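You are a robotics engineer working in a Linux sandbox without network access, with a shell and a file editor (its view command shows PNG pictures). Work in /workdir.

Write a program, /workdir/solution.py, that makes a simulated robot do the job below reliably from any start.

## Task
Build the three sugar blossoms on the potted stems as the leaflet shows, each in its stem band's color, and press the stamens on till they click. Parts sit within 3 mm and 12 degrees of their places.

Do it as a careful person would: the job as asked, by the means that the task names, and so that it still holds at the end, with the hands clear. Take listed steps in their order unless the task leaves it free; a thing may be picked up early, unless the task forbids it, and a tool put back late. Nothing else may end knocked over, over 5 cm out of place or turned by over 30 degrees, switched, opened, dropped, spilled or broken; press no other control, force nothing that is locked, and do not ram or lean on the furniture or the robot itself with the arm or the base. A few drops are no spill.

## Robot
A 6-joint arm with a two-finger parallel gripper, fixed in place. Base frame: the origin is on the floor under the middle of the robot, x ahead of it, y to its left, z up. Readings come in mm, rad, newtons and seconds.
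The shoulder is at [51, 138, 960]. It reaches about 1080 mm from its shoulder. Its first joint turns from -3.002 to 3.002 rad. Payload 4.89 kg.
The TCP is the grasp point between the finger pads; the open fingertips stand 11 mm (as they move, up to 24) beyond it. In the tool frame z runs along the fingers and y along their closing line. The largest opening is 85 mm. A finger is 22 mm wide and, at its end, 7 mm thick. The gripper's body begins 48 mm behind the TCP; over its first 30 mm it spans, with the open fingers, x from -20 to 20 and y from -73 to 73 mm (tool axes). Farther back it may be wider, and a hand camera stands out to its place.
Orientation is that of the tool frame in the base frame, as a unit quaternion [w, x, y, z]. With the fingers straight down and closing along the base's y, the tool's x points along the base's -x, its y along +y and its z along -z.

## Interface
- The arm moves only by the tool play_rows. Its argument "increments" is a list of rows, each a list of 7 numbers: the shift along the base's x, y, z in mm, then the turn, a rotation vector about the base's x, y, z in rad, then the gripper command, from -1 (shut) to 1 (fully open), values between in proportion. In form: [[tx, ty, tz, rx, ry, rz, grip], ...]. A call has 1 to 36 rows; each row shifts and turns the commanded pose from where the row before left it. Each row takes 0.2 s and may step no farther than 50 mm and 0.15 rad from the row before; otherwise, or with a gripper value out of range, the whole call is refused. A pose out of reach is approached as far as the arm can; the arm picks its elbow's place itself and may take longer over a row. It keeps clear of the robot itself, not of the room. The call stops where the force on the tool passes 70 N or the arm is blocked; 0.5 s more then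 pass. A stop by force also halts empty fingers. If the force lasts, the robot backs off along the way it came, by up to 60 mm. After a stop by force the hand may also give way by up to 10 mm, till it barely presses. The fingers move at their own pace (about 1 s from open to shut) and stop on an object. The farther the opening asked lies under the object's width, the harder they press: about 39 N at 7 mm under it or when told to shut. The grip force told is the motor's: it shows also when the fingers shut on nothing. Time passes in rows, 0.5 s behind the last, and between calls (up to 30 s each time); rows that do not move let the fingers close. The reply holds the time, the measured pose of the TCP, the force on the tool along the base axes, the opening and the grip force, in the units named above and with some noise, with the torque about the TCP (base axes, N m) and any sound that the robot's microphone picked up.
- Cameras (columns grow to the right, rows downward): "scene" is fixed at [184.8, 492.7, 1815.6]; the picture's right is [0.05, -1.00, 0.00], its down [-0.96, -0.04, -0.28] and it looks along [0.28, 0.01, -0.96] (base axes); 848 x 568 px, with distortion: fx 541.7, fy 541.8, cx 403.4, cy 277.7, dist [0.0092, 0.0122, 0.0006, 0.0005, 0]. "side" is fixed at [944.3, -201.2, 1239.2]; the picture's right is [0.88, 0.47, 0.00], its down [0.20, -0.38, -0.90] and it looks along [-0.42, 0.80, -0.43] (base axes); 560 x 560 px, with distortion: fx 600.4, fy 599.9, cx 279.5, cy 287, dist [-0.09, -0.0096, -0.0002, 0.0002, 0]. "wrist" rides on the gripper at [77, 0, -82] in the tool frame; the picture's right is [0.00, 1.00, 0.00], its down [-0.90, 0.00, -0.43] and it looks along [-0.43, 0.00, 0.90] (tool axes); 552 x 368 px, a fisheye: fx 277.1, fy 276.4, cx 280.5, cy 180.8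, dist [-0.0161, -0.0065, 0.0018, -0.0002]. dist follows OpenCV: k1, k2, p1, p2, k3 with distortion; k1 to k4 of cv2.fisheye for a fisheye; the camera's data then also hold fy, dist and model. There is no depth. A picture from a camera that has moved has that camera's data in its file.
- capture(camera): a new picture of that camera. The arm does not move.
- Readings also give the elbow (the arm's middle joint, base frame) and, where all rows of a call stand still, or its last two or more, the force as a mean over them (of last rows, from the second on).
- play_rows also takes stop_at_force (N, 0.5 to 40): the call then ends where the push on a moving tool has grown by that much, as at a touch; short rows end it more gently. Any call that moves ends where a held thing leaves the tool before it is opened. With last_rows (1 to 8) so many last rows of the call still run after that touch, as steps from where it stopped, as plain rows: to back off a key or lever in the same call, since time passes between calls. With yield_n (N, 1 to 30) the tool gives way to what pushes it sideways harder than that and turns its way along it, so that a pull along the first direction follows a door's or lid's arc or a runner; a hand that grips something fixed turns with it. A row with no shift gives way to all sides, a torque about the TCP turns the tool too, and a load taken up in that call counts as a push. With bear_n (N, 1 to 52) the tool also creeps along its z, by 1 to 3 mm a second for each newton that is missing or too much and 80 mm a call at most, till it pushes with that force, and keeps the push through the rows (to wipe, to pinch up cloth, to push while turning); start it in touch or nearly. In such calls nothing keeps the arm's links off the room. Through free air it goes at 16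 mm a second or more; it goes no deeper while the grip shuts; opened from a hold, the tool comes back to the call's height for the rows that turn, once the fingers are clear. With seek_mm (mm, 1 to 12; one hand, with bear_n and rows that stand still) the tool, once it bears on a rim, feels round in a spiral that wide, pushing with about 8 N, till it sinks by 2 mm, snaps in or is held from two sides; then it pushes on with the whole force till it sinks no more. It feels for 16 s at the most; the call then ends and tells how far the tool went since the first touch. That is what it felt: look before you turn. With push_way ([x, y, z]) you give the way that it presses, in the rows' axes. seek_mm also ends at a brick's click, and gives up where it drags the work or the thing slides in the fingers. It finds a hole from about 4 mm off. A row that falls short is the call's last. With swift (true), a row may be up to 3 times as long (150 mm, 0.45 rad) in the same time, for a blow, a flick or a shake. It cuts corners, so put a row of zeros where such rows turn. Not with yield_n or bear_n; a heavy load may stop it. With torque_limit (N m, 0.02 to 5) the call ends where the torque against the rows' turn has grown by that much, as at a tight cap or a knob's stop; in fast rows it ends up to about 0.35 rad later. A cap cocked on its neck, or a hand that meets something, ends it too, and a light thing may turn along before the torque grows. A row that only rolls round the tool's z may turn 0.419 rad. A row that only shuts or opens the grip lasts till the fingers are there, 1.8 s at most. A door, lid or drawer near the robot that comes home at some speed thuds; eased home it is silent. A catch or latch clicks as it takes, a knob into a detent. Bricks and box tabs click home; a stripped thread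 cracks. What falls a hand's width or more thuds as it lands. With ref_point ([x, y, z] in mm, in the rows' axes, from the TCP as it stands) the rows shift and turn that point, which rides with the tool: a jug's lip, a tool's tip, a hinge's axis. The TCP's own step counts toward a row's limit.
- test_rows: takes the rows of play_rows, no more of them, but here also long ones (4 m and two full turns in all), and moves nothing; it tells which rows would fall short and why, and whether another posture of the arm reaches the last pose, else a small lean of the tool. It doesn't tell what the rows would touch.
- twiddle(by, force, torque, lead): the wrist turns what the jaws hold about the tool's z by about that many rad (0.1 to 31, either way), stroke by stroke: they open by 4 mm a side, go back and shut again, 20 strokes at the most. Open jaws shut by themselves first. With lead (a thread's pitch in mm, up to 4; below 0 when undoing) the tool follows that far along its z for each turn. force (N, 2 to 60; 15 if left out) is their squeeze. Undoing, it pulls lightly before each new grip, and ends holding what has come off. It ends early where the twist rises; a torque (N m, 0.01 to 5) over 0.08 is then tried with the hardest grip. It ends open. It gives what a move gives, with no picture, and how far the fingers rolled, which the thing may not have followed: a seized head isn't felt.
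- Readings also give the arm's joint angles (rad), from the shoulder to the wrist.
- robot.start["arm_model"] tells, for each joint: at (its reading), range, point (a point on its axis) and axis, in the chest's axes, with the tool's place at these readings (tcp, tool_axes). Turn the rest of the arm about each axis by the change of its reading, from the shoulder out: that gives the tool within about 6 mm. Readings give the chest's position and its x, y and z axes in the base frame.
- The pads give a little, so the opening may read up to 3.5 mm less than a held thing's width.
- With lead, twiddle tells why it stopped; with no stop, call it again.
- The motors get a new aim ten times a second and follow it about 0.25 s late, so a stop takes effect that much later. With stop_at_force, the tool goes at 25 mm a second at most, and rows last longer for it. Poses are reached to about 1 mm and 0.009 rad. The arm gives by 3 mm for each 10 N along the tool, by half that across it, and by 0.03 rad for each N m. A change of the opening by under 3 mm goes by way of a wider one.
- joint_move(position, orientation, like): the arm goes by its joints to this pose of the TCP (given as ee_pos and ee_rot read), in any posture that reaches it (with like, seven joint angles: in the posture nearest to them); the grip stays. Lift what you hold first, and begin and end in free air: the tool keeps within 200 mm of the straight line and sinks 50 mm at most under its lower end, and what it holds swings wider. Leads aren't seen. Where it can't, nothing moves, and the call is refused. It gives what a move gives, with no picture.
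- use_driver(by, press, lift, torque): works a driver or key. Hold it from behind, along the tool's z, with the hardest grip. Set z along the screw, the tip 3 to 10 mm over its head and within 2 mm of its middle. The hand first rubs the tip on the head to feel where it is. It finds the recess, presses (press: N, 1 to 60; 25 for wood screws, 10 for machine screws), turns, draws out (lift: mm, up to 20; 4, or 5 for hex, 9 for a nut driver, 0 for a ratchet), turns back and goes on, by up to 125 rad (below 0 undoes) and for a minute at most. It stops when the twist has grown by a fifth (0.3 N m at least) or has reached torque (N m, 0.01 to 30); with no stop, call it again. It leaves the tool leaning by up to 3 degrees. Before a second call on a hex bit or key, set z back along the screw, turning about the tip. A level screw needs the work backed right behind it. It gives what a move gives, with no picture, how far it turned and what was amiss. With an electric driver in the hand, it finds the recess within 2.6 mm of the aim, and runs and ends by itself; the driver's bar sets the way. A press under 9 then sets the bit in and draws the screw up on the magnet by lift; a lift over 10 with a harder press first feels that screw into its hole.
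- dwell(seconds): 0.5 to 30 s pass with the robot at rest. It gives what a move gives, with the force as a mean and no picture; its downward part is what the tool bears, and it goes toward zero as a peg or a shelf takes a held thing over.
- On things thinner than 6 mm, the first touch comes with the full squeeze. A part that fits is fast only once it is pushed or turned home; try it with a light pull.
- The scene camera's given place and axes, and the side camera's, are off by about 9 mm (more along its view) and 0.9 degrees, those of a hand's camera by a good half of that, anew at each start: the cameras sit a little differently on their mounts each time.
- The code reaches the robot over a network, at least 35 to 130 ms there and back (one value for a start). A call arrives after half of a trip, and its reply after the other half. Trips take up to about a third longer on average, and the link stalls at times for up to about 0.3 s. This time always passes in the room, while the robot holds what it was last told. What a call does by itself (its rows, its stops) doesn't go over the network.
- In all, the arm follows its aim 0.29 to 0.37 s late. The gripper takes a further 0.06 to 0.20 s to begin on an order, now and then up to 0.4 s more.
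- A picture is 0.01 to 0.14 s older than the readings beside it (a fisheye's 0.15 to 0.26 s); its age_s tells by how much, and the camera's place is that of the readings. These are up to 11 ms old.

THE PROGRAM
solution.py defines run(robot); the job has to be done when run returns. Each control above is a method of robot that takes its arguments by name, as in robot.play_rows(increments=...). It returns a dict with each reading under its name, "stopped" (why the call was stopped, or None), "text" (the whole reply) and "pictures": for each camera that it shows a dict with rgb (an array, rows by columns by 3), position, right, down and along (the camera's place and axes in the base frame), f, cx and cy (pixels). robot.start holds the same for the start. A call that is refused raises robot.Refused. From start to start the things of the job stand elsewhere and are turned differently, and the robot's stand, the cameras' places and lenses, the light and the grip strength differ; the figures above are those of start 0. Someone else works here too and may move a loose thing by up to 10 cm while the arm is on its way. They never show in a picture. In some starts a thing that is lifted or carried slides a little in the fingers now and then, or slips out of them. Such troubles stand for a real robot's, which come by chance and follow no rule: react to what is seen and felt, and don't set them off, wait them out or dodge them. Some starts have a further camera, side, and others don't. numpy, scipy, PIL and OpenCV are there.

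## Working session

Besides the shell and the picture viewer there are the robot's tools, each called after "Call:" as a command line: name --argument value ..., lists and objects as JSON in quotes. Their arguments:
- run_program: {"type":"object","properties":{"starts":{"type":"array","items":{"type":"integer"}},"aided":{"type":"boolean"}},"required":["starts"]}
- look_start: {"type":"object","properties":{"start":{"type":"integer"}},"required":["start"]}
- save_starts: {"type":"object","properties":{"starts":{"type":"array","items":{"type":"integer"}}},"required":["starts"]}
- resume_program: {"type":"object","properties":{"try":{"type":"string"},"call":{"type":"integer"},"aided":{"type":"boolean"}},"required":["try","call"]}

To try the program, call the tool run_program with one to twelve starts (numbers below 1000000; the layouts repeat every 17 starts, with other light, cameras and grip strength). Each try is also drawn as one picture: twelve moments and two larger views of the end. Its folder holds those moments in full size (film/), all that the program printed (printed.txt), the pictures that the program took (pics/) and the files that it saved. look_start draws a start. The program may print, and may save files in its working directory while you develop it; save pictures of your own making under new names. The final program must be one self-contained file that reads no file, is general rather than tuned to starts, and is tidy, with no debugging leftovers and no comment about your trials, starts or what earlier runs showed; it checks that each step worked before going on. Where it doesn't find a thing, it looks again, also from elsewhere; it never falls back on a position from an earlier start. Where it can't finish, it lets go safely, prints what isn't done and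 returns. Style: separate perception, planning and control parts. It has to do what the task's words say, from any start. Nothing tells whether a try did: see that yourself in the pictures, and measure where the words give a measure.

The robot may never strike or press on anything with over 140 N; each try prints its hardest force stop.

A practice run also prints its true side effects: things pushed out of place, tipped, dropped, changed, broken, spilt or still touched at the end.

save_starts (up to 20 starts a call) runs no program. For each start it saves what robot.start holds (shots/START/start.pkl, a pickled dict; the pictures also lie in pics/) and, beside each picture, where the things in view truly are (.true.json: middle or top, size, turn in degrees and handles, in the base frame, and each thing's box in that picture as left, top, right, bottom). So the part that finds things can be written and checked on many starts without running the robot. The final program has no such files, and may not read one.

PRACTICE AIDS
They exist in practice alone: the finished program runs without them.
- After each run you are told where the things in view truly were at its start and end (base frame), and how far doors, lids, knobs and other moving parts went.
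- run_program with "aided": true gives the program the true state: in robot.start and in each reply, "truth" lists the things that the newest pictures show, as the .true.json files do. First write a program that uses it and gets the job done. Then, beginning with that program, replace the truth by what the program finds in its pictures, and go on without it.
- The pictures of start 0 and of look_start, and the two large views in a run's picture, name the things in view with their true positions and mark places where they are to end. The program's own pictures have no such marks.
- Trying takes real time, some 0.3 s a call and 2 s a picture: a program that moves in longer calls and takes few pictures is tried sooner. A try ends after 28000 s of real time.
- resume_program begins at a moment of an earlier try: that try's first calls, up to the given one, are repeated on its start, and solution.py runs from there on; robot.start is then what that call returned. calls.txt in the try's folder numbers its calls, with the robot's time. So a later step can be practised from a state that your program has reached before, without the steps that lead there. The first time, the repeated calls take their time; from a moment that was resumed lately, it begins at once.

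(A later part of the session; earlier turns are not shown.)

Call:
run_program --starts '[209,210,211,212,213,214,215,216,217,218,219,220]' --aided true

```text
start 209: the program ran to its end; ended at 832 s after 512 calls; force stops 0; side effects: none; picture: runs/024_start209/film.png
truly, at the start (base frame, mm): potted stems middle [613.0, 706.0, 851.0], turned 109.0 degrees; leaf pair middle [737.0, 573.0, 778.0], turned -47.0 degrees; calyx middle [662.0, 533.0, 781.0], turned -47.0 degrees; large petal ring middle [404.0, 875.0, 782.0], turned -45.0 degrees; small petal ring middle [407.0, 751.0, 782.0], turned -45.0 degrees; leaf pair middle [799.0, 507.0, 778.0], turned -47.0 degrees; calyx middle [692.0, 500.0, 781.0], turned -47.0 degrees; large petal ring middle [468.0, 811.0, 782.0], turned -45.0 degrees; small petal ring middle [279.0, 878.0, 782.0], turned -45.0 degrees; leaf pair middle [860.0, 441.0, 778.0], turned -47.0 degrees; calyx middle [723.0, 467.0, 781.0], turned -47.0 degrees; large petal ring middle [340.0, 938.0, 782.0], turned -45.0 degrees; small petal ring middle [343.0, 814.0, 782.0], turned -45.0 degrees; stamen middle [753.0, 433.0, 784.0], turned 133.0 degrees; stamen middle [783.0, 400.0, 784.0], turned 133.0 degrees; stamen middle [814.0, 367.0, 784.0], turned 133.0 degrees
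truly, at the end (base frame, mm): potted stems middle [612.0, 707.0, 851.0], turned 110.0 degrees; leaf pair middle [590.0, 780.0, 898.0], turned -71.0 degrees; calyx middle [591.0, 779.0, 907.0], turned -108.0 degrees; large petal ring middle [643.0, 639.0, 909.0], turned -33.0 degrees; small petal ring middle [642.0, 637.0, 915.0], turned -33.0 degrees; leaf pair middle [642.0, 638.0, 888.0], turned 110.0 degrees; calyx middle [641.0, 639.0, 897.0], turned 36.0 degrees; large petal ring middle [598.0, 702.0, 939.0], turned -34.0 degrees; small petal ring middle [597.0, 701.0, 945.0], turned -33.0 degrees; leaf pair middle [597.0, 702.0, 918.0], turned 109.0 degrees; calyx middle [598.0, 703.0, 927.0], turned -34.0 degrees; large petal ring middle [590.0, 781.0, 919.0], turned -34.0 degrees; small petal ring middle [590.0, 780.0, 925.0], turned -35.0 degrees; stamen middle [590.0, 780.0, 933.0], turned 132.0 degrees; stamen middle [642.0, 637.0, 923.0], turned 137.0 degrees; stamen middle [597.0, 702.0, 953.0], turned -170.0 degrees
real 1289 s, cpu 43 s, 129 pictures

start 210: the program ran to its end; ended at 2063 s after 892 calls; force stops 0; side effects: none; picture: runs/024_start210/film.png
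truly, at the start (base frame, mm): potted stems middle [530.0, 706.0, 851.0], turned -121.0 degrees; leaf pair middle [648.0, 629.0, 778.0], turned -48.0 degrees; calyx middle [572.0, 590.0, 781.0], turned -48.0 degrees; large petal ring middle [363.0, 887.0, 782.0], turned -51.0 degrees; small petal ring middle [353.0, 764.0, 782.0], turned -51.0 degrees; leaf pair middle [709.0, 562.0, 778.0], turned -48.0 degrees; calyx middle [602.0, 556.0, 781.0], turned -48.0 degrees; large petal ring middle [419.0, 818.0, 782.0], turned -51.0 degrees; small petal ring middle [239.0, 903.0, 782.0], turned -51.0 degrees; leaf pair middle [769.0, 496.0, 778.0], turned -48.0 degrees; calyx middle [632.0, 523.0, 781.0], turned -48.0 degrees; large petal ring middle [306.0, 957.0, 782.0], turned -51.0 degrees; small petal ring middle [296.0, 833.0, 782.0], turned -51.0 degrees; stamen middle [662.0, 489.0, 784.0], turned 132.0 degrees; stamen middle [692.0, 456.0, 784.0], turned 132.0 degrees; stamen middle [723.0, 423.0, 784.0], turned 132.0 degrees
truly, at the end (base frame, mm): potted stems middle [530.0, 705.0, 851.0], turned -122.0 degrees; leaf pair middle [487.0, 644.0, 898.0], turned -122.0 degrees; calyx middle [487.0, 643.0, 907.0], turned -122.0 degrees; large petal ring middle [568.0, 772.0, 909.0], turned -51.0 degrees; small petal ring middle [567.0, 771.0, 915.0], turned -50.0 degrees; leaf pair middle [567.0, 771.0, 888.0], turned 59.0 degrees; calyx middle [566.0, 773.0, 897.0], turned 22.0 degrees; large petal ring middle [544.0, 697.0, 939.0], turned -51.0 degrees; small petal ring middle [543.0, 696.0, 945.0], turned -51.0 degrees; leaf pair middle [544.0, 696.0, 918.0], turned 58.0 degrees; calyx middle [544.0, 697.0, 927.0], turned -50.0 degrees; large petal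 ring middle [487.0, 644.0, 919.0], turned -52.0 degrees; small petal ring middle [485.0, 643.0, 925.0], turned -54.0 degrees; stamen middle [486.0, 643.0, 933.0], turned -61.0 degrees; stamen middle [567.0, 772.0, 923.0], turned 162.0 degrees; stamen middle [544.0, 697.0, 953.0], turned 161.0 degrees
Trying again: a move was hindered (stopped in row 8: the held thing left the tool; the commanded pose is now the measured one).
Trying again: the fingers missed the yellow stamen.
real 2357 s, cpu 130 s, 234 pictures

start 211: the program ran to its end; ended at 832 s after 515 calls; force stops 0; side effects: none; picture: runs/024_start211/film.png
truly, at the start (base frame, mm): potted stems middle [509.0, 693.0, 851.0], turned 47.0 degrees; leaf pair middle [569.0, 575.0, 778.0], turned -39.0 degrees; calyx middle [500.0, 524.0, 781.0], turned -39.0 degrees; large petal ring middle [317.0, 888.0, 782.0], turned -44.0 degrees; small petal ring middle [321.0, 764.0, 782.0], turned -44.0 degrees; leaf pair middle [639.0, 519.0, 778.0], turned -39.0 degrees; calyx middle [535.0, 496.0, 781.0], turned -39.0 degrees; large petal ring middle [381.0, 825.0, 782.0], turned -44.0 degrees; small petal ring middle [193.0, 889.0, 782.0], turned -44.0 degrees; leaf pair middle [710.0, 463.0, 778.0], turned -39.0 degrees; calyx middle [570.0, 468.0, 781.0], turned -39.0 degrees; large petal ring middle [252.0, 951.0, 782.0], turned -44.0 degrees; small petal ring middle [257.0, 826.0, 782.0], turned -44.0 degrees; stamen middle [605.0, 439.0, 784.0], turned 141.0 degrees; stamen middle [640.0, 411.0, 784.0], turned 141.0 degrees; stamen middle [675.0, 383.0, 784.0], turned 141.0 degrees
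truly, at the end (base frame, mm): potted stems middle [508.0, 693.0, 851.0], turned 48.0 degrees; leaf pair middle [561.0, 746.0, 898.0], turned -132.0 degrees; calyx middle [563.0, 746.0, 907.0], turned -96.0 degrees; large petal ring middle [461.0, 634.0, 909.0], turned -24.0 degrees; small petal ring middle [460.0, 633.0, 915.0], turned -24.0 degrees; leaf pair middle [461.0, 634.0, 888.0], turned 48.0 degrees; calyx middle [460.0, 635.0, 897.0], turned 48.0 degrees; large petal ring middle [497.0, 704.0, 939.0], turned -24.0 degrees; small petal ring middle [495.0, 704.0, 945.0], turned -96.0 degrees; leaf pair middle [496.0, 703.0, 918.0], turned 49.0 degrees; calyx middle [496.0, 704.0, 927.0], turned -24.0 degrees; large petal ring middle [563.0, 746.0, 919.0], turned -96.0 degrees; small petal ring middle [561.0, 746.0, 925.0], turned -96.0 degrees; stamen middle [562.0, 747.0, 933.0], turned 125.0 degrees; stamen middle [460.0, 633.0, 923.0], turned 179.0 degrees; stamen middle [496.0, 703.0, 953.0], turned 178.0 degrees
real 1351 s, cpu 44 s, 129 pictures

start 212: the program ran to its end; ended at 790 s after 485 calls; force stops 0; side effects: none; picture: runs/024_start212/film.png
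truly, at the start (base frame, mm): potted stems middle [544.0, 577.0, 851.0], turned 125.0 degrees; leaf pair middle [633.0, 402.0, 778.0], turned -44.0 degrees; calyx middle [560.0, 358.0, 781.0], turned -44.0 degrees; large petal ring middle [272.0, 711.0, 782.0], turned -47.0 degrees; small petal ring middle [270.0, 587.0, 782.0], turned -47.0 degrees; leaf pair middle [698.0, 340.0, 778.0], turned -44.0 degrees; calyx middle [592.0, 327.0, 781.0], turned -44.0 degrees; large petal ring middle [333.0, 645.0, 782.0], turned -47.0 degrees; small petal ring middle [147.0, 719.0, 782.0], turned -47.0 degrees; leaf pair middle [763.0, 278.0, 778.0], turned -44.0 degrees; calyx middle [625.0, 296.0, 781.0], turned -44.0 degrees; large petal ring middle [210.0, 777.0, 782.0], turned -47.0 degrees; small petal ring middle [209.0, 653.0, 782.0], turned -47.0 degrees; stamen middle [656.0, 264.0, 784.0], turned 136.0 degrees; stamen middle [689.0, 232.0, 784.0], turned 136.0 degrees; stamen middle [721.0, 201.0, 784.0], turned 136.0 degrees
truly, at the end (base frame, mm): potted stems middle [544.0, 578.0, 851.0], turned 125.0 degrees; leaf pair middle [504.0, 642.0, 898.0], turned 125.0 degrees; calyx middle [503.0, 643.0, 907.0], turned 53.0 degrees; large petal ring middle [591.0, 517.0, 909.0], turned -92.0 degrees; small petal ring middle [590.0, 518.0, 915.0], turned -92.0 degrees; leaf pair middle [590.0, 518.0, 888.0], turned 124.0 degrees; calyx middle [591.0, 519.0, 897.0], turned -21.0 degrees; large petal ring middle [532.0, 568.0, 939.0], turned -92.0 degrees; small petal ring middle [530.0, 568.0, 945.0], turned -92.0 degrees; leaf pair middle [531.0, 568.0, 918.0], turned 124.0 degrees; calyx middle [531.0, 570.0, 927.0], turned -19.0 degrees; large petal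 ring middle [505.0, 642.0, 919.0], turned -93.0 degrees; small petal ring middle [503.0, 642.0, 925.0], turned -93.0 degrees; stamen middle [504.0, 642.0, 933.0], turned 152.0 degrees; stamen middle [590.0, 518.0, 923.0], turned 152.0 degrees; stamen middle [531.0, 569.0, 953.0], turned 152.0 degrees
real 1281 s, cpu 43 s, 129 pictures

start 213: the program ran to its end; ended at 763 s after 484 calls; force stops 0; side effects: none; picture: runs/024_start213/film.png
truly, at the start (base frame, mm): potted stems middle [552.0, 602.0, 851.0], turned -149.0 degrees; leaf pair middle [666.0, 420.0, 778.0], turned -56.0 degrees; calyx middle [585.0, 393.0, 781.0], turned -56.0 degrees; large petal ring middle [342.0, 734.0, 782.0], turned -48.0 degrees; small petal ring middle [339.0, 610.0, 782.0], turned -48.0 degrees; leaf pair middle [716.0, 345.0, 778.0], turned -56.0 degrees; calyx middle [609.0, 355.0, 781.0], turned -56.0 degrees; large petal ring middle [402.0, 668.0, 782.0], turned -48.0 degrees; small petal ring middle [218.0, 743.0, 782.0], turned -48.0 degrees; leaf pair middle [765.0, 270.0, 778.0], turned -56.0 degrees; calyx middle [634.0, 318.0, 781.0], turned -56.0 degrees; large petal ring middle [281.0, 801.0, 782.0], turned -48.0 degrees; small petal ring middle [278.0, 677.0, 782.0], turned -48.0 degrees; stamen middle [658.0, 280.0, 784.0], turned 124.0 degrees; stamen middle [683.0, 242.0, 784.0], turned 124.0 degrees; stamen middle [708.0, 205.0, 784.0], turned 124.0 degrees
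truly, at the end (base frame, mm): potted stems middle [550.0, 602.0, 851.0], turned -147.0 degrees; leaf pair middle [485.0, 564.0, 898.0], turned -147.0 degrees; calyx middle [486.0, 565.0, 907.0], turned -74.0 degrees; large petal ring middle [612.0, 648.0, 909.0], turned -74.0 degrees; small petal ring middle [610.0, 647.0, 915.0], turned -74.0 degrees; leaf pair middle [611.0, 647.0, 888.0], turned 34.0 degrees; calyx middle [612.0, 649.0, 897.0], turned -3.0 degrees; large petal ring middle [560.0, 590.0, 939.0], turned -77.0 degrees; small petal ring middle [558.0, 589.0, 945.0], turned -78.0 degrees; leaf pair middle [559.0, 589.0, 918.0], turned 34.0 degrees; calyx middle [559.0, 590.0, 927.0], turned -3.0 degrees; large petal ring middle [485.0, 565.0, 919.0], turned -75.0 degrees; small petal ring middle [484.0, 564.0, 925.0], turned -76.0 degrees; stamen middle [484.0, 564.0, 933.0], turned 136.0 degrees; stamen middle [611.0, 647.0, 923.0], turned 138.0 degrees; stamen middle [559.0, 589.0, 953.0], turned 138.0 degrees
real 1242 s, cpu 44 s, 129 pictures

start 214: the program ran to its end; ended at 770 s after 478 calls; force stops 0; side effects: none; picture: runs/024_start214/film.png
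truly, at the start (base frame, mm): potted stems middle [513.0, 622.0, 851.0], turned -158.0 degrees; leaf pair middle [653.0, 468.0, 778.0], turned -60.0 degrees; calyx middle [571.0, 446.0, 781.0], turned -60.0 degrees; large petal ring middle [319.0, 799.0, 782.0], turned -42.0 degrees; small petal ring middle [328.0, 675.0, 782.0], turned -42.0 degrees; leaf pair middle [698.0, 390.0, 778.0], turned -60.0 degrees; calyx middle [593.0, 407.0, 781.0], turned -60.0 degrees; large petal ring middle [385.0, 739.0, 782.0], turned -42.0 degrees; small petal ring middle [194.0, 796.0, 782.0], turned -42.0 degrees; leaf pair middle [743.0, 312.0, 778.0], turned -60.0 degrees; calyx middle [615.0, 368.0, 781.0], turned -60.0 degrees; large petal ring middle [252.0, 859.0, 782.0], turned -42.0 degrees; small petal ring middle [261.0, 735.0, 782.0], turned -42.0 degrees; stamen middle [636.0, 328.0, 784.0], turned 120.0 degrees; stamen middle [659.0, 289.0, 784.0], turned 120.0 degrees; stamen middle [681.0, 250.0, 784.0], turned 120.0 degrees
truly, at the end (base frame, mm): potted stems middle [513.0, 621.0, 851.0], turned -158.0 degrees; leaf pair middle [440.0, 597.0, 898.0], turned -160.0 degrees; calyx middle [442.0, 597.0, 907.0], turned -87.0 degrees; large petal ring middle [583.0, 652.0, 909.0], turned -87.0 degrees; small petal ring middle [581.0, 652.0, 915.0], turned -87.0 degrees; leaf pair middle [582.0, 653.0, 888.0], turned -159.0 degrees; calyx middle [583.0, 653.0, 897.0], turned -86.0 degrees; large petal ring middle [519.0, 607.0, 939.0], turned -87.0 degrees; small petal ring middle [518.0, 607.0, 945.0], turned -86.0 degrees; leaf pair middle [519.0, 607.0, 918.0], turned 21.0 degrees; calyx middle [519.0, 608.0, 927.0], turned -15.0 degrees; large petal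 ring middle [442.0, 597.0, 919.0], turned -87.0 degrees; small petal ring middle [440.0, 597.0, 925.0], turned -87.0 degrees; stamen middle [441.0, 597.0, 933.0], turned 123.0 degrees; stamen middle [582.0, 653.0, 923.0], turned 123.0 degrees; stamen middle [519.0, 606.0, 953.0], turned 176.0 degrees
real 1267 s, cpu 41 s, 129 pictures

start 215: the program did not end by itself; ended at 468 s after 272 calls; force stops 0; side effects: spray large pink is still touched; picture: runs/024_start215/film.png
truly, at the start (base frame, mm): potted stems middle [566.0, 581.0, 851.0], turned -89.0 degrees; leaf pair middle [686.0, 444.0, 778.0], turned -45.0 degrees; calyx middle [612.0, 402.0, 781.0], turned -45.0 degrees; large petal ring middle [287.0, 752.0, 782.0], turned -46.0 degrees; small petal ring middle [289.0, 627.0, 782.0], turned -46.0 degrees; leaf pair middle [749.0, 381.0, 778.0], turned -45.0 degrees; calyx middle [643.0, 370.0, 781.0], turned -45.0 degrees; large petal ring middle [350.0, 687.0, 782.0], turned -46.0 degrees; small petal ring middle [163.0, 756.0, 782.0], turned -46.0 degrees; leaf pair middle [813.0, 317.0, 778.0], turned -45.0 degrees; calyx middle [675.0, 338.0, 781.0], turned -45.0 degrees; large petal ring middle [224.0, 816.0, 782.0], turned -46.0 degrees; small petal ring middle [226.0, 692.0, 782.0], turned -46.0 degrees; stamen middle [706.0, 305.0, 784.0], turned 135.0 degrees; stamen middle [738.0, 273.0, 784.0], turned 135.0 degrees; stamen middle [769.0, 242.0, 784.0], turned 135.0 degrees
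truly, at the end (base frame, mm): potted stems middle [566.0, 581.0, 851.0], turned -89.0 degrees; leaf pair middle [564.0, 505.0, 898.0], turned 91.0 degrees; calyx middle [564.0, 506.0, 907.0], turned -18.0 degrees; large petal ring middle [562.0, 657.0, 909.0], turned -90.0 degrees; small petal ring middle [289.0, 627.0, 782.0], turned -46.0 degrees; leaf pair middle [560.0, 656.0, 888.0], turned 91.0 degrees; calyx middle [559.0, 657.0, 897.0], turned 54.0 degrees; large petal ring middle [616.0, 533.0, 996.0], turned -89.0 degrees; small petal ring middle [163.0, 756.0, 782.0], turned -46.0 degrees; leaf pair middle [582.0, 580.0, 918.0], turned 90.0 degrees; calyx middle [582.0, 582.0, 927.0], turned -17.0 degrees; large petal ring middle [564.0, 505.0, 919.0], turned -89.0 degrees; small petal ring middle [226.0, 692.0, 782.0], turned -46.0 degrees; stamen middle [706.0, 305.0, 784.0], turned 135.0 degrees; stamen middle [738.0, 273.0, 784.0], turned 135.0 degrees; stamen middle [769.0, 242.0, 784.0], turned 135.0 degrees

start 216: the program ran to its end; ended at 750 s after 475 calls; force stops 0; side effects: none; picture: runs/024_start216/film.png
truly, at the start (base frame, mm): potted stems middle [705.0, 566.0, 851.0], turned -164.0 degrees; leaf pair middle [823.0, 403.0, 778.0], turned -41.0 degrees; calyx middle [752.0, 355.0, 781.0], turned -41.0 degrees; large petal ring middle [473.0, 751.0, 782.0], turned -56.0 degrees; small petal ring middle [451.0, 629.0, 782.0], turned -56.0 degrees; leaf pair middle [892.0, 344.0, 778.0], turned -41.0 degrees; calyx middle [786.0, 326.0, 781.0], turned -41.0 degrees; large petal ring middle [523.0, 676.0, 782.0], turned -56.0 degrees; small petal ring middle [352.0, 779.0, 782.0], turned -56.0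 degrees; leaf pair middle [960.0, 285.0, 778.0], turned -41.0 degrees; calyx middle [820.0, 296.0, 781.0], turned -41.0 degrees; large petal ring middle [423.0, 826.0, 782.0], turned -56.0 degrees; small petal ring middle [401.0, 704.0, 782.0], turned -56.0 degrees; stamen middle [854.0, 266.0, 784.0], turned 139.0 degrees; stamen middle [888.0, 236.0, 784.0], turned 139.0 degrees; stamen middle [922.0, 207.0, 784.0], turned 139.0 degrees
truly, at the end (base frame, mm): potted stems middle [704.0, 566.0, 851.0], turned -164.0 degrees; leaf pair middle [630.0, 548.0, 898.0], turned 15.0 degrees; calyx middle [630.0, 550.0, 907.0], turned -20.0 degrees; large petal ring middle [776.0, 591.0, 909.0], turned -92.0 degrees; small petal ring middle [775.0, 591.0, 915.0], turned -92.0 degrees; leaf pair middle [776.0, 590.0, 888.0], turned 17.0 degrees; calyx middle [776.0, 592.0, 897.0], turned -20.0 degrees; large petal ring middle [709.0, 550.0, 939.0], turned -92.0 degrees; small petal ring middle [708.0, 550.0, 945.0], turned -92.0 degrees; leaf pair middle [709.0, 550.0, 918.0], turned 17.0 degrees; calyx middle [709.0, 551.0, 927.0], turned -20.0 degrees; large petal ring middle [631.0, 549.0, 919.0], turned -92.0 degrees; small petal ring middle [629.0, 549.0, 925.0], turned -92.0 degrees; stamen middle [630.0, 549.0, 933.0], turned 173.0 degrees; stamen middle [776.0, 591.0, 923.0], turned 172.0 degrees; stamen middle [709.0, 550.0, 953.0], turned 176.0 degrees
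real 1192 s, cpu 42 s, 129 pictures

start 217: the program ran to its end; ended at 838 s after 509 calls; force stops 0; side effects: none; picture: runs/024_start217/film.png
truly, at the start (base frame, mm): potted stems middle [579.0, 679.0, 851.0], turned -109.0 degrees; leaf pair middle [684.0, 491.0, 778.0], turned -39.0 degrees; calyx middle [614.0, 440.0, 781.0], turned -39.0 degrees; large petal ring middle [365.0, 872.0, 782.0], turned -44.0 degrees; small petal ring middle [372.0, 748.0, 782.0], turned -44.0 degrees; leaf pair middle [754.0, 434.0, 778.0], turned -39.0 degrees; calyx middle [649.0, 412.0, 781.0], turned -39.0 degrees; large petal ring middle [431.0, 810.0, 782.0], turned -44.0 degrees; small petal ring middle [241.0, 872.0, 782.0], turned -44.0 degrees; leaf pair middle [824.0, 377.0, 778.0], turned -39.0 degrees; calyx middle [684.0, 384.0, 781.0], turned -39.0 degrees; large petal ring middle [300.0, 934.0, 782.0], turned -44.0 degrees; small petal ring middle [306.0, 810.0, 782.0], turned -44.0 degrees; stamen middle [719.0, 354.0, 784.0], turned 141.0 degrees; stamen middle [754.0, 326.0, 784.0], turned 141.0 degrees; stamen middle [789.0, 298.0, 784.0], turned 141.0 degrees
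truly, at the end (base frame, mm): potted stems middle [580.0, 679.0, 851.0], turned -107.0 degrees; leaf pair middle [554.0, 608.0, 898.0], turned 73.0 degrees; calyx middle [554.0, 609.0, 907.0], turned 37.0 degrees; large petal ring middle [599.0, 754.0, 909.0], turned -34.0 degrees; small petal ring middle [598.0, 752.0, 915.0], turned -34.0 degrees; leaf pair middle [598.0, 752.0, 888.0], turned -107.0 degrees; calyx middle [597.0, 754.0, 897.0], turned 37.0 degrees; large petal ring middle [596.0, 675.0, 939.0], turned -34.0 degrees; small petal ring middle [595.0, 673.0, 945.0], turned -34.0 degrees; leaf pair middle [595.0, 675.0, 918.0], turned 74.0 degrees; calyx middle [596.0, 675.0, 927.0], turned -34.0 degrees; large petal ring middle [555.0, 608.0, 919.0], turned -34.0 degrees; small petal ring middle [554.0, 606.0, 925.0], turned -35.0 degrees; stamen middle [554.0, 607.0, 933.0], turned 178.0 degrees; stamen middle [598.0, 753.0, 923.0], turned 178.0 degrees; stamen middle [595.0, 674.0, 953.0], turned -180.0 degrees
real 1289 s, cpu 41 s, 129 pictures

start 218: the program did not end by itself; ended at 193 s after 122 calls; force stops 0; side effects: spray calyx is still touched; picture: runs/024_start218/film.png
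truly, at the start (base frame, mm): potted stems middle [590.0, 660.0, 851.0], turned 32.0 degrees; leaf pair middle [722.0, 461.0, 778.0], turned -40.0 degrees; calyx middle [652.0, 412.0, 781.0], turned -40.0 degrees; large petal ring middle [419.0, 814.0, 782.0], turned -60.0 degrees; small petal ring middle [390.0, 694.0, 782.0], turned -60.0 degrees; leaf pair middle [792.0, 404.0, 778.0], turned -40.0 degrees; calyx middle [687.0, 383.0, 781.0], turned -40.0 degrees; large petal ring middle [464.0, 737.0, 782.0], turned -60.0 degrees; small petal ring middle [300.0, 849.0, 782.0], turned -60.0 degrees; leaf pair middle [861.0, 346.0, 778.0], turned -40.0 degrees; calyx middle [722.0, 355.0, 781.0], turned -40.0 degrees; large petal ring middle [374.0, 892.0, 782.0], turned -60.0 degrees; small petal ring middle [345.0, 771.0, 782.0], turned -60.0 degrees; stamen middle [755.0, 325.0, 784.0], turned 140.0 degrees; stamen middle [790.0, 296.0, 784.0], turned 140.0 degrees; stamen middle [825.0, 267.0, 784.0], turned 140.0 degrees
truly, at the end (base frame, mm): potted stems middle [590.0, 660.0, 851.0], turned 32.0 degrees; leaf pair middle [656.0, 697.0, 898.0], turned 32.0 degrees; calyx middle [609.0, 735.0, 992.0], turned 32.0 degrees; large petal ring middle [419.0, 814.0, 782.0], turned -60.0 degrees; small petal ring middle [390.0, 694.0, 782.0], turned -60.0 degrees; leaf pair middle [528.0, 616.0, 888.0], turned 32.0 degrees; calyx middle [687.0, 383.0, 781.0], turned -40.0 degrees; large petal ring middle [464.0, 737.0, 782.0], turned -60.0 degrees; small petal ring middle [300.0, 849.0, 782.0], turned -60.0 degrees; leaf pair middle [581.0, 674.0, 918.0], turned 32.0 degrees; calyx middle [722.0, 355.0, 781.0], turned -40.0 degrees; large petal ring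 middle [374.0, 892.0, 782.0], turned -60.0 degrees; small petal ring middle [345.0, 771.0, 782.0], turned -60.0 degrees; stamen middle [755.0, 325.0, 784.0], turned 140.0 degrees; stamen middle [790.0, 296.0, 784.0], turned 140.0 degrees; stamen middle [825.0, 267.0, 784.0], turned 140.0 degrees

start 219: the program ran to its end; ended at 995 s after 548 calls; force stops 0; side effects: none; picture: runs/024_start219/film.png
truly, at the start (base frame, mm): potted stems middle [566.0, 654.0, 851.0], turned 19.0 degrees; leaf pair middle [630.0, 471.0, 778.0], turned -42.0 degrees; calyx middle [558.0, 425.0, 781.0], turned -42.0 degrees; large petal ring middle [376.0, 821.0, 782.0], turned -47.0 degrees; small petal ring middle [374.0, 697.0, 782.0], turned -47.0 degrees; leaf pair middle [697.0, 411.0, 778.0], turned -42.0 degrees; calyx middle [592.0, 395.0, 781.0], turned -42.0 degrees; large petal ring middle [437.0, 755.0, 782.0], turned -47.0 degrees; small petal ring middle [252.0, 828.0, 782.0], turned -47.0 degrees; leaf pair middle [764.0, 351.0, 778.0], turned -42.0 degrees; calyx middle [625.0, 365.0, 781.0], turned -42.0 degrees; large petal ring middle [314.0, 887.0, 782.0], turned -47.0 degrees; small petal ring middle [313.0, 762.0, 782.0], turned -47.0 degrees; stamen middle [658.0, 334.0, 784.0], turned 138.0 degrees; stamen middle [691.0, 304.0, 784.0], turned 138.0 degrees; stamen middle [725.0, 274.0, 784.0], turned 138.0 degrees
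truly, at the end (base frame, mm): potted stems middle [565.0, 653.0, 851.0], turned 20.0 degrees; leaf pair middle [637.0, 675.0, 898.0], turned 20.0 degrees; calyx middle [637.0, 676.0, 907.0], turned 19.0 degrees; large petal ring middle [495.0, 624.0, 909.0], turned -53.0 degrees; small petal ring middle [586.0, 726.0, 757.0], turned 79.0 degrees; leaf pair middle [495.0, 624.0, 888.0], turned 20.0 degrees; calyx middle [495.0, 625.0, 897.0], turned 20.0 degrees; large petal ring middle [560.0, 669.0, 939.0], turned -52.0 degrees; small petal ring middle [559.0, 668.0, 945.0], turned -51.0 degrees; leaf pair middle [559.0, 668.0, 918.0], turned 20.0 degrees; calyx middle [559.0, 669.0, 927.0], turned 19.0 degrees; large petal ring middle [638.0, 676.0, 919.0], turned -52.0 degrees; small petal ring middle [637.0, 675.0, 925.0], turned -52.0 degrees; stamen middle [638.0, 675.0, 933.0], turned 150.0 degrees; stamen middle [691.0, 303.0, 784.0], turned 138.0 degrees; stamen middle [559.0, 668.0, 953.0], turned 150.0 degrees
Trying again: a move was hindered (stopped in row 5: the held thing left the tool; the commanded pose is now the measured one).
Left for now: the fingers cannot get at the white small ring.
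Trying again: the pink small ring met the spindle's tip.
Trying again: the yellow stamen met the spindle's tip.
Not done on the white stem: small ring, stamen.
real 1517 s, cpu 182 s, 145 pictures

start 220: the program did not end by itself; ended at 741 s after 468 calls; force stops 0; side effects: spray stamen is still touched; picture: runs/024_start220/film.png
truly, at the start (base frame, mm): potted stems middle [523.0, 550.0, 851.0], turned 76.0 degrees; leaf pair middle [639.0, 427.0, 778.0], turned -46.0 degrees; calyx middle [563.0, 386.0, 781.0], turned -46.0 degrees; large petal ring middle [257.0, 741.0, 782.0], turned -35.0 degrees; small petal ring middle [281.0, 619.0, 782.0], turned -35.0 degrees; leaf pair middle [701.0, 362.0, 778.0], turned -46.0 degrees; calyx middle [595.0, 353.0, 781.0], turned -46.0 degrees; large petal ring middle [330.0, 690.0, 782.0], turned -35.0 degrees; small petal ring middle [134.0, 723.0, 782.0], turned -35.0 degrees; leaf pair middle [763.0, 297.0, 778.0], turned -46.0 degrees; calyx middle [626.0, 321.0, 781.0], turned -46.0 degrees; large petal ring middle [183.0, 793.0, 782.0], turned -35.0 degrees; small petal ring middle [207.0, 671.0, 782.0], turned -35.0 degrees; stamen middle [656.0, 287.0, 784.0], turned 134.0 degrees; stamen middle [687.0, 255.0, 784.0], turned 134.0 degrees; stamen middle [718.0, 222.0, 784.0], turned 134.0 degrees
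truly, at the end (base frame, mm): potted stems middle [523.0, 550.0, 851.0], turned 77.0 degrees; leaf pair middle [544.0, 622.0, 898.0], turned 78.0 degrees; calyx middle [544.0, 624.0, 907.0], turned 6.0 degrees; large petal ring middle [510.0, 475.0, 909.0], turned -67.0 degrees; small petal ring middle [508.0, 474.0, 915.0], turned -67.0 degrees; leaf pair middle [509.0, 475.0, 888.0], turned 77.0 degrees; calyx middle [510.0, 476.0, 897.0], turned 5.0 degrees; large petal ring middle [508.0, 554.0, 939.0], turned -67.0 degrees; small petal ring middle [507.0, 553.0, 945.0], turned -67.0 degrees; leaf pair middle [507.0, 553.0, 918.0], turned 77.0 degrees; calyx middle [508.0, 554.0, 927.0], turned 5.0 degrees; large petal ring middle [545.0, 623.0, 919.0], turned -67.0 degrees; small petal ring middle [543.0, 622.0, 925.0], turned -67.0 degrees; stamen middle [544.0, 623.0, 933.0], turned 156.0 degrees; stamen middle [509.0, 475.0, 923.0], turned 153.0 degrees; stamen middle [474.0, 600.0, 988.0], turned 152.0 degrees
```

```bash
cd /workdir; free -m; nproc; ls runs | tail -20; for s in 215 218 220; do echo == $s; ls -la runs/024_start$s | head -20; tail -5 runs/024_start$s/printed.txt; tail -5 runs/024_start$s/calls.txt; tail -5 runs/024_start$s/notes.txt; done; dmesg 2>/dev/null | tail
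```

```text
               total        used        free      shared  buff/cache   available
Mem:            3984         363        3336          13         529        3621
Swap:              0           0           0
2
022_start12
022_start13
022_start15
022_start3
022_start4
022_start7
022_start8
023_start15
024_start209
024_start210
024_start211
024_start212
024_start213
024_start214
024_start215
024_start216
024_start217
024_start218
024_start219
024_start220
== 215
total 1760
drwxr-xr-x  4 agent agent    4096 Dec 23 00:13 .
drwxr-xr-x 95 agent agent    4096 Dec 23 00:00 ..
-rw-r--r--  1 agent agent    5656 Jan  1  1970 calls.txt
drwxr-xr-x  2 agent agent    4096 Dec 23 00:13 film
-rw-r--r--  1 agent agent 1642703 Jan  1  1970 film.png
-rw-r--r--  1 agent agent   14944 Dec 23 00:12 notes.txt
drwxr-xr-x  2 agent agent    4096 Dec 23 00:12 pics
-rw-r--r--  1 agent agent       0 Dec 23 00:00 printed.txt
-rw-r--r--  1 agent agent  110724 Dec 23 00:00 solution.py
268 462.0 s play_rows
269 465.2 s play_rows
270 465.4 s capture
271 467.7 s play_rows
272 467.9 s capture
260 t448 confirm pot edge 0.40 435.73 colour 0.80 0.51 [563.36 579.32 749.96] -89.18
262 t452 part pink large ring edge 0.39 240.16 colour 0.82 1.00 moved [-0.44  0.09  0.48] 0.23 [0.39 0.39 0.16 0.16 0.18 0.39]
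265 t458 gripped 54.00 8.00 [0.19 0.15 0.17] [-0.21 -0.07  0.11]
266 t458 held pink large ring True edge 0.28 [0.28] [ 0.05  0.66 -0.05  0.64 -0.36  0.28]
272 t468 held pink large ring False edge 0.34 [0.34 0.18 0.13 0.06 0.2  0.13 0.1 ] [-0.    0.02  0.06 -0.28  0.49 -0.25]
== 218
total 1636
drwxr-xr-x  4 agent agent    4096 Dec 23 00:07 .
drwxr-xr-x 95 agent agent    4096 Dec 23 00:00 ..
-rw-r--r--  1 agent agent    2432 Jan  1  1970 calls.txt
drwxr-xr-x  2 agent agent    4096 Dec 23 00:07 film
-rw-r--r--  1 agent agent 1528651 Jan  1  1970 film.png
-rw-r--r--  1 agent agent    6476 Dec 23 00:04 notes.txt
drwxr-xr-x  2 agent agent    4096 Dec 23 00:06 pics
-rw-r--r--  1 agent agent       0 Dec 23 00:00 printed.txt
-rw-r--r--  1 agent agent  110724 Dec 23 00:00 solution.py
118 188.0 s play_rows
119 191.3 s play_rows
120 191.4 s capture
121 193.3 s play_rows
122 193.4 s capture
110 t176 confirm pot edge 0.53 164.96 colour 0.84 0.33 [591.88 658.52 749.56] 32.02
112 t180 part green calyx edge 0.48 181.87 colour 0.83 1.00 moved [0.02 0.22 0.69] -0.10 [0.48 0.48 0.48 0.18 0.48 0.48]
115 t184 gripped 25.90 12.60 [ 0.07 -0.04  0.02] [ 0.46 -0.41 -0.65]
116 t184 held green calyx True edge 0.34 [0.34] [-0.15  0.52 -0.02 -0.42  0.32 -0.01]
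122 t193 held green calyx False edge 0.44 [0.44 0.44 0.15 0.14 0.44 0.28 0.38] [ 0.05  0.02  0.09 -0.16  0.21 -0.12]
== 220
total 1608
drwxr-xr-x  4 agent agent    4096 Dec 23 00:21 .
drwxr-xr-x 95 agent agent    4096 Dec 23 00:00 ..
-rw-r--r--  1 agent agent    9872 Jan  1  1970 calls.txt
drwxr-xr-x  2 agent agent    4096 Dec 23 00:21 film
-rw-r--r--  1 agent agent 1460776 Jan  1  1970 film.png
-rw-r--r--  1 agent agent   25639 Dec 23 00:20 notes.txt
drwxr-xr-x  2 agent agent   12288 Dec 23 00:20 pics
-rw-r--r--  1 agent agent       0 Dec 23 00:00 printed.txt
-rw-r--r--  1 agent agent  110724 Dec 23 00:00 solution.py
464 735.3 s play_rows
465 738.6 s play_rows
466 738.8 s capture
467 740.9 s play_rows
468 741.1 s capture
454 t720 confirm board of greens edge 0.30 8.59 colour 0.46 1.00 [668.05 329.7  749.83] -45.62
456 t724 part yellow stamen edge 0.42 28.85 colour 0.59 1.00 moved [ 1.2   1.69 -0.01] 0.00 [0.42]
461 t732 gripped 12.40 24.50 [ 0.05 -0.08 -0.02] [ 0.68  0.01 -0.39]
462 t732 held yellow stamen True edge 0.26 [0.26] [ 0.41  0.3  -0.01  0.    0.    0.  ]
468 t741 held yellow stamen False edge 0.36 [0.36 0.13 0.13 0.08 0.36] [-0.02  0.02 -1.69  0.    0.    0.  ]
```

```bash
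cd /workdir; wc -l src/*.py dev/*.py; cat dev/build.py; cat src/00_head.py src/10_shape.py
```

```text
    88 src/00_head.py
   121 src/10_shape.py
   146 src/15_things.py
   239 src/20_view.py
   330 src/25_find.py
   108 src/27_loose.py
   407 src/30_plan.py
   183 src/40_arm.py
   522 src/50_job.py
    54 dev/base.py
     9 dev/build.py
    53 dev/calib.py
     9 dev/calls.py
    28 dev/cam.py
    15 dev/dropscene.py
    15 dev/dropset.py
     5 dev/ed.py
    21 dev/events.py
    14 dev/final_err.py
    15 dev/heldlog.py
    15 dev/kin.py
    63 dev/lib.py
    19 dev/looselib.py
    18 dev/meas.py
    12 dev/mont.py
    21 dev/planeval.py
    12 dev/rect.py
    98 dev/shapefit.py
    40 dev/shim.py
    21 dev/spins.py
    24 dev/story.py
    15 dev/x_drag.py
    34 dev/x_drops.py
    25 dev/x_inject.py
    20 dev/x_moved.py
     2 dev/x_rise.py
  2821 total
import glob,sys,re,ast
src=''.join(open(f).read() for f in sorted(glob.glob('/workdir/src/*.py')))
if 'final' in sys.argv:
    lines=src.split('\n'); drop=set()
    for n in ast.walk(ast.parse(src)):
        if isinstance(n,ast.Expr) and isinstance(n.value,ast.Call) and getattr(n.value.func,'id','')=='note': drop|=set(range(n.lineno-1,n.end_lineno))
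    src='\n'.join(l for i,l in enumerate(lines) if i not in drop)
else: src+=open('/workdir/dev/shim.py').read()+''.join(open('/workdir/dev/%s.py'%a).read() for a in sys.argv[1:])
ast.parse(src); open('/workdir/solution.py','w').write(src); print(len(src.split('\n')),'lines')
"""Builds three sugar blossoms on the stems of a pot.

Lengths are in mm, forces in N and angles in degrees unless a name says otherwise.
Poses are 4 x 4 matrices in the robot's base frame.
"""
import contextlib
import copy
import functools
import itertools
import re
from collections import namedtuple

import cv2
import numpy as np
from scipy.optimize import least_squares
from scipy.spatial.distance import cdist
from scipy.spatial.transform import Rotation

# ======================================================================================
# Geometry
# ======================================================================================

UP = np.array([0.0, 0.0, 1.0])


def make_pose(position=(0, 0, 0), axes=np.eye(3)):
    pose = np.eye(4)
    pose[:3, :3], pose[:3, 3] = axes, position
    return pose


def turn(order, angles):
    return Rotation.from_euler(order, angles, degrees=True).as_matrix()


def upright(position, yaw=0.0):
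    return make_pose(position, turn("z", yaw))


def shifted(pose, shift):
    return make_pose(pose[:3, 3] + shift, pose[:3, :3])


def twisted(pose, twist):
    """The pose after a shift (mm) and a turn (rad) about its own origin, in outer axes."""
    return make_pose(pose[:3, 3] + twist[:3], Rotation.from_rotvec(twist[3:]).as_matrix() @ pose[:3, :3])


def twist_between(start, end):
    return np.r_[end[:3, 3] - start[:3, 3], Rotation.from_matrix(end[:3, :3] @ start[:3, :3].T).as_rotvec()]


def inverse(pose):
    return make_pose(-pose[:3, :3].T @ pose[:3, 3], pose[:3, :3].T)


def carry(pose, points):
    return np.asarray(points, float) @ pose[:3, :3].T + pose[:3, 3]


def unit(vectors):
    return vectors / np.maximum(np.linalg.norm(vectors, axis=-1, keepdims=True), 1e-9)


def wrap(angle, period=360.0):
    return (angle + period / 2) % period - period / 2


def bearing(vector):
    return np.degrees(np.arctan2(vector[1], vector[0]))


def heading(angle):
    return turn("z", angle)[:, 0]


def yaw_of(pose):
    return bearing(pose[:3, 0])


def tilt_of(pose):
    return np.degrees(np.arccos(np.clip(pose[2, 2], -1, 1)))


def circle(radius, height, count):
    angles = 2 * np.pi * (np.arange(count) + 0.5) / count
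    return np.c_[radius * np.cos(angles), radius * np.sin(angles), np.full(count, float(height))]


# ======================================================================================
# Models of the things
# ======================================================================================

class Shape:
    """A rigid thing as a camera sees it.

    It has sharp edges, round sides, faces that hide what is behind them, spots that show its colour
    and gaps beside it that do not.
    """

    def __init__(self):
        self.edges = np.zeros((0, 3, 3))    # point, step along the edge, way into the surface
        self.sides = np.zeros((0, 3, 3))    # point on the axis, step along it, (radius, 0, 0)
        self.spots = np.zeros((0, 4))       # point, +1 for a spot or -1 for a gap
        self.faces = np.zeros((0, 3, 3))
        self.edge_colours, self.side_colours, self.spot_colours = [], [], []

    def add_edge(self, points, inward, colour):
        edges = np.stack([points, np.gradient(points, axis=0), unit(inward)], axis=1)
        self.edges = np.r_[self.edges, edges]
        self.edge_colours += [colour] * len(points)
        return self

    def add_rim(self, radius, height, colour, hole=False):
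        points = circle(radius, height, int(np.clip(4 * radius, 10, 90)))
        return self.add_edge(points, points * [1, 1, 0] * (1 if hole else -1), colour)

    def add_strip(self, left, right):
        faces = np.r_[np.stack([left[:-1], left[1:], right[1:]], axis=1),
                      np.stack([left[:-1], right[:-1], right[1:]], axis=1)]
        areas = np.linalg.norm(np.cross(faces[:, 1] - faces[:, 0], faces[:, 2] - faces[:, 0]), axis=1)
        self.faces = np.r_[self.faces, faces[areas > 1e-6]]
        return self

    def add_spots(self, points, colour, sign=1):
        self.spots = np.r_[self.spots, np.c_[points, np.full(len(points), sign)]]
        self.spot_colours += [colour] * len(points)
        return self

    def add_tube(self, low, high, radius, colour, top_radius=None):
        """A closed cylinder or cone round the z axis."""
        top_radius = radius if top_radius is None else top_radius
        count = int(np.clip((high - low) / 1.2, 2, 30))
        share = (np.arange(count) + 0.5) / count
        sides = np.zeros((count, 3, 3))
        sides[:, 0, 2], sides[:, 1, 2] = low + share * (high - low), (high - low) / count
        sides[:, 2, 0] = radius + share * (top_radius - radius)
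        self.sides = np.r_[self.sides, sides]
        self.side_colours += [colour] * count
        corners = 8 if radius < 20 else 20
        rings = [circle(r, z, corners)[np.arange(corners + 1) % corners]
                 for r, z in ((0, low), (radius, low), (top_radius, high), (0, high))]
        for lower, upper in zip(rings, rings[1:]):
            self.add_strip(lower, upper)
        return self

    def add_box(self, low, high):
        loop = np.array([[low[0], low[1]], [high[0], low[1]], [high[0], high[1]], [low[0], high[1]], [low[0], low[1]]])
        bottom, top = np.c_[loop, np.full(5, low[2])], np.c_[loop, np.full(5, high[2])]
        return self.add_strip(bottom, top).add_strip(top[:2], top[3:1:-1]).add_strip(bottom[:2], bottom[3:1:-1])

    def add(self, other, pose=np.eye(4), gaps=True):
        axes = pose[:3, :3].T
        edges, sides = other.edges @ axes, other.sides.copy()
        edges[:, 0] += pose[:3, 3]
        sides[:, 0], sides[:, 1] = carry(pose, sides[:, 0]), sides[:, 1] @ axes
        self.edges, self.sides = np.r_[self.edges, edges], np.r_[self.sides, sides]
        self.faces = np.r_[self.faces, carry(pose, other.faces)]
        kept = (other.spots[:, 3] > 0) | gaps
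        self.spots = np.r_[self.spots, np.c_[carry(pose, other.spots[kept, :3]), other.spots[kept, 3]]]
        self.edge_colours += other.edge_colours
        self.side_colours += other.side_colours
        self.spot_colours += list(itertools.compress(other.spot_colours, kept))
        return self

    def outline(self, eye):
        """Edges and silhouettes for a camera at eye (the shape's frame), with their colours."""
        centre, step, radius = self.sides[:, 0], self.sides[:, 1], self.sides[:, 2, :1]
        across = unit(np.cross(step, centre - eye))
        flanks = [np.stack([centre + way * radius * across, step, -way * across], axis=1) for way in (1, -1)]
        return np.concatenate([self.edges] + flanks), np.array(self.edge_colours + 2 * self.side_colours)

    def cloud(self, cell):
        """Points about cell mm apart all over the faces, and those of the edges."""
        points = []
        for face in self.faces:
            count = int(np.linalg.norm(face - np.roll(face, 1, axis=0), axis=1).max() / cell * 1.5) + 1
            shares = np.array([(i, j, count - i - j) for i in range(count + 1) for j in range(count + 1 - i)]) / count
            points.append(shares @ face)
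        points = np.concatenate(points)
        return np.r_[points[np.unique(np.round(points / cell), axis=0, return_index=True)[1]], self.edges[:, 0]]


def resample(points, count):
    lengths = np.r_[0, np.cumsum(np.linalg.norm(np.diff(points, axis=0), axis=1))]
    stations = (np.arange(count) + 0.5) / count * lengths[-1]
    return np.stack([np.interp(stations, lengths, column) for column in points.T], axis=1)


def blade_ring(half_outline, count, root, colour, samples, first=0.0):
    """count leaves round the z axis; half_outline is the right half of the one that points along y."""
    right = np.array(half_outline, float)
    blade = Shape()
    for half in (right, right * [-1, 1, 1]):
        points = resample(half, samples)
        blade.add_edge(points, (points * [0, 1, 1] + root) / 2 - points, colour)
        blade.add_strip(half, np.broadcast_to(root, half.shape))
        blade.add_spots(0.65 * resample(half, samples // 6) + 0.35 * np.array(root), colour)
    shape = Shape()
    for index in range(count):
        shape.add(blade, upright((0, 0, 0), first + 360 / count * index))
    return shape


def hub(radius, height, colour):
    shape = Shape().add_tube(0, height, radius, colour).add_rim(radius, height, colour).add_rim(radius, 0, colour)
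    shape.add_rim(BORE, height, colour, hole=True).add_rim(BORE, 0, colour, hole=True)
    return shape.add_spots(circle(0.72 * radius, height, 4), colour)
```

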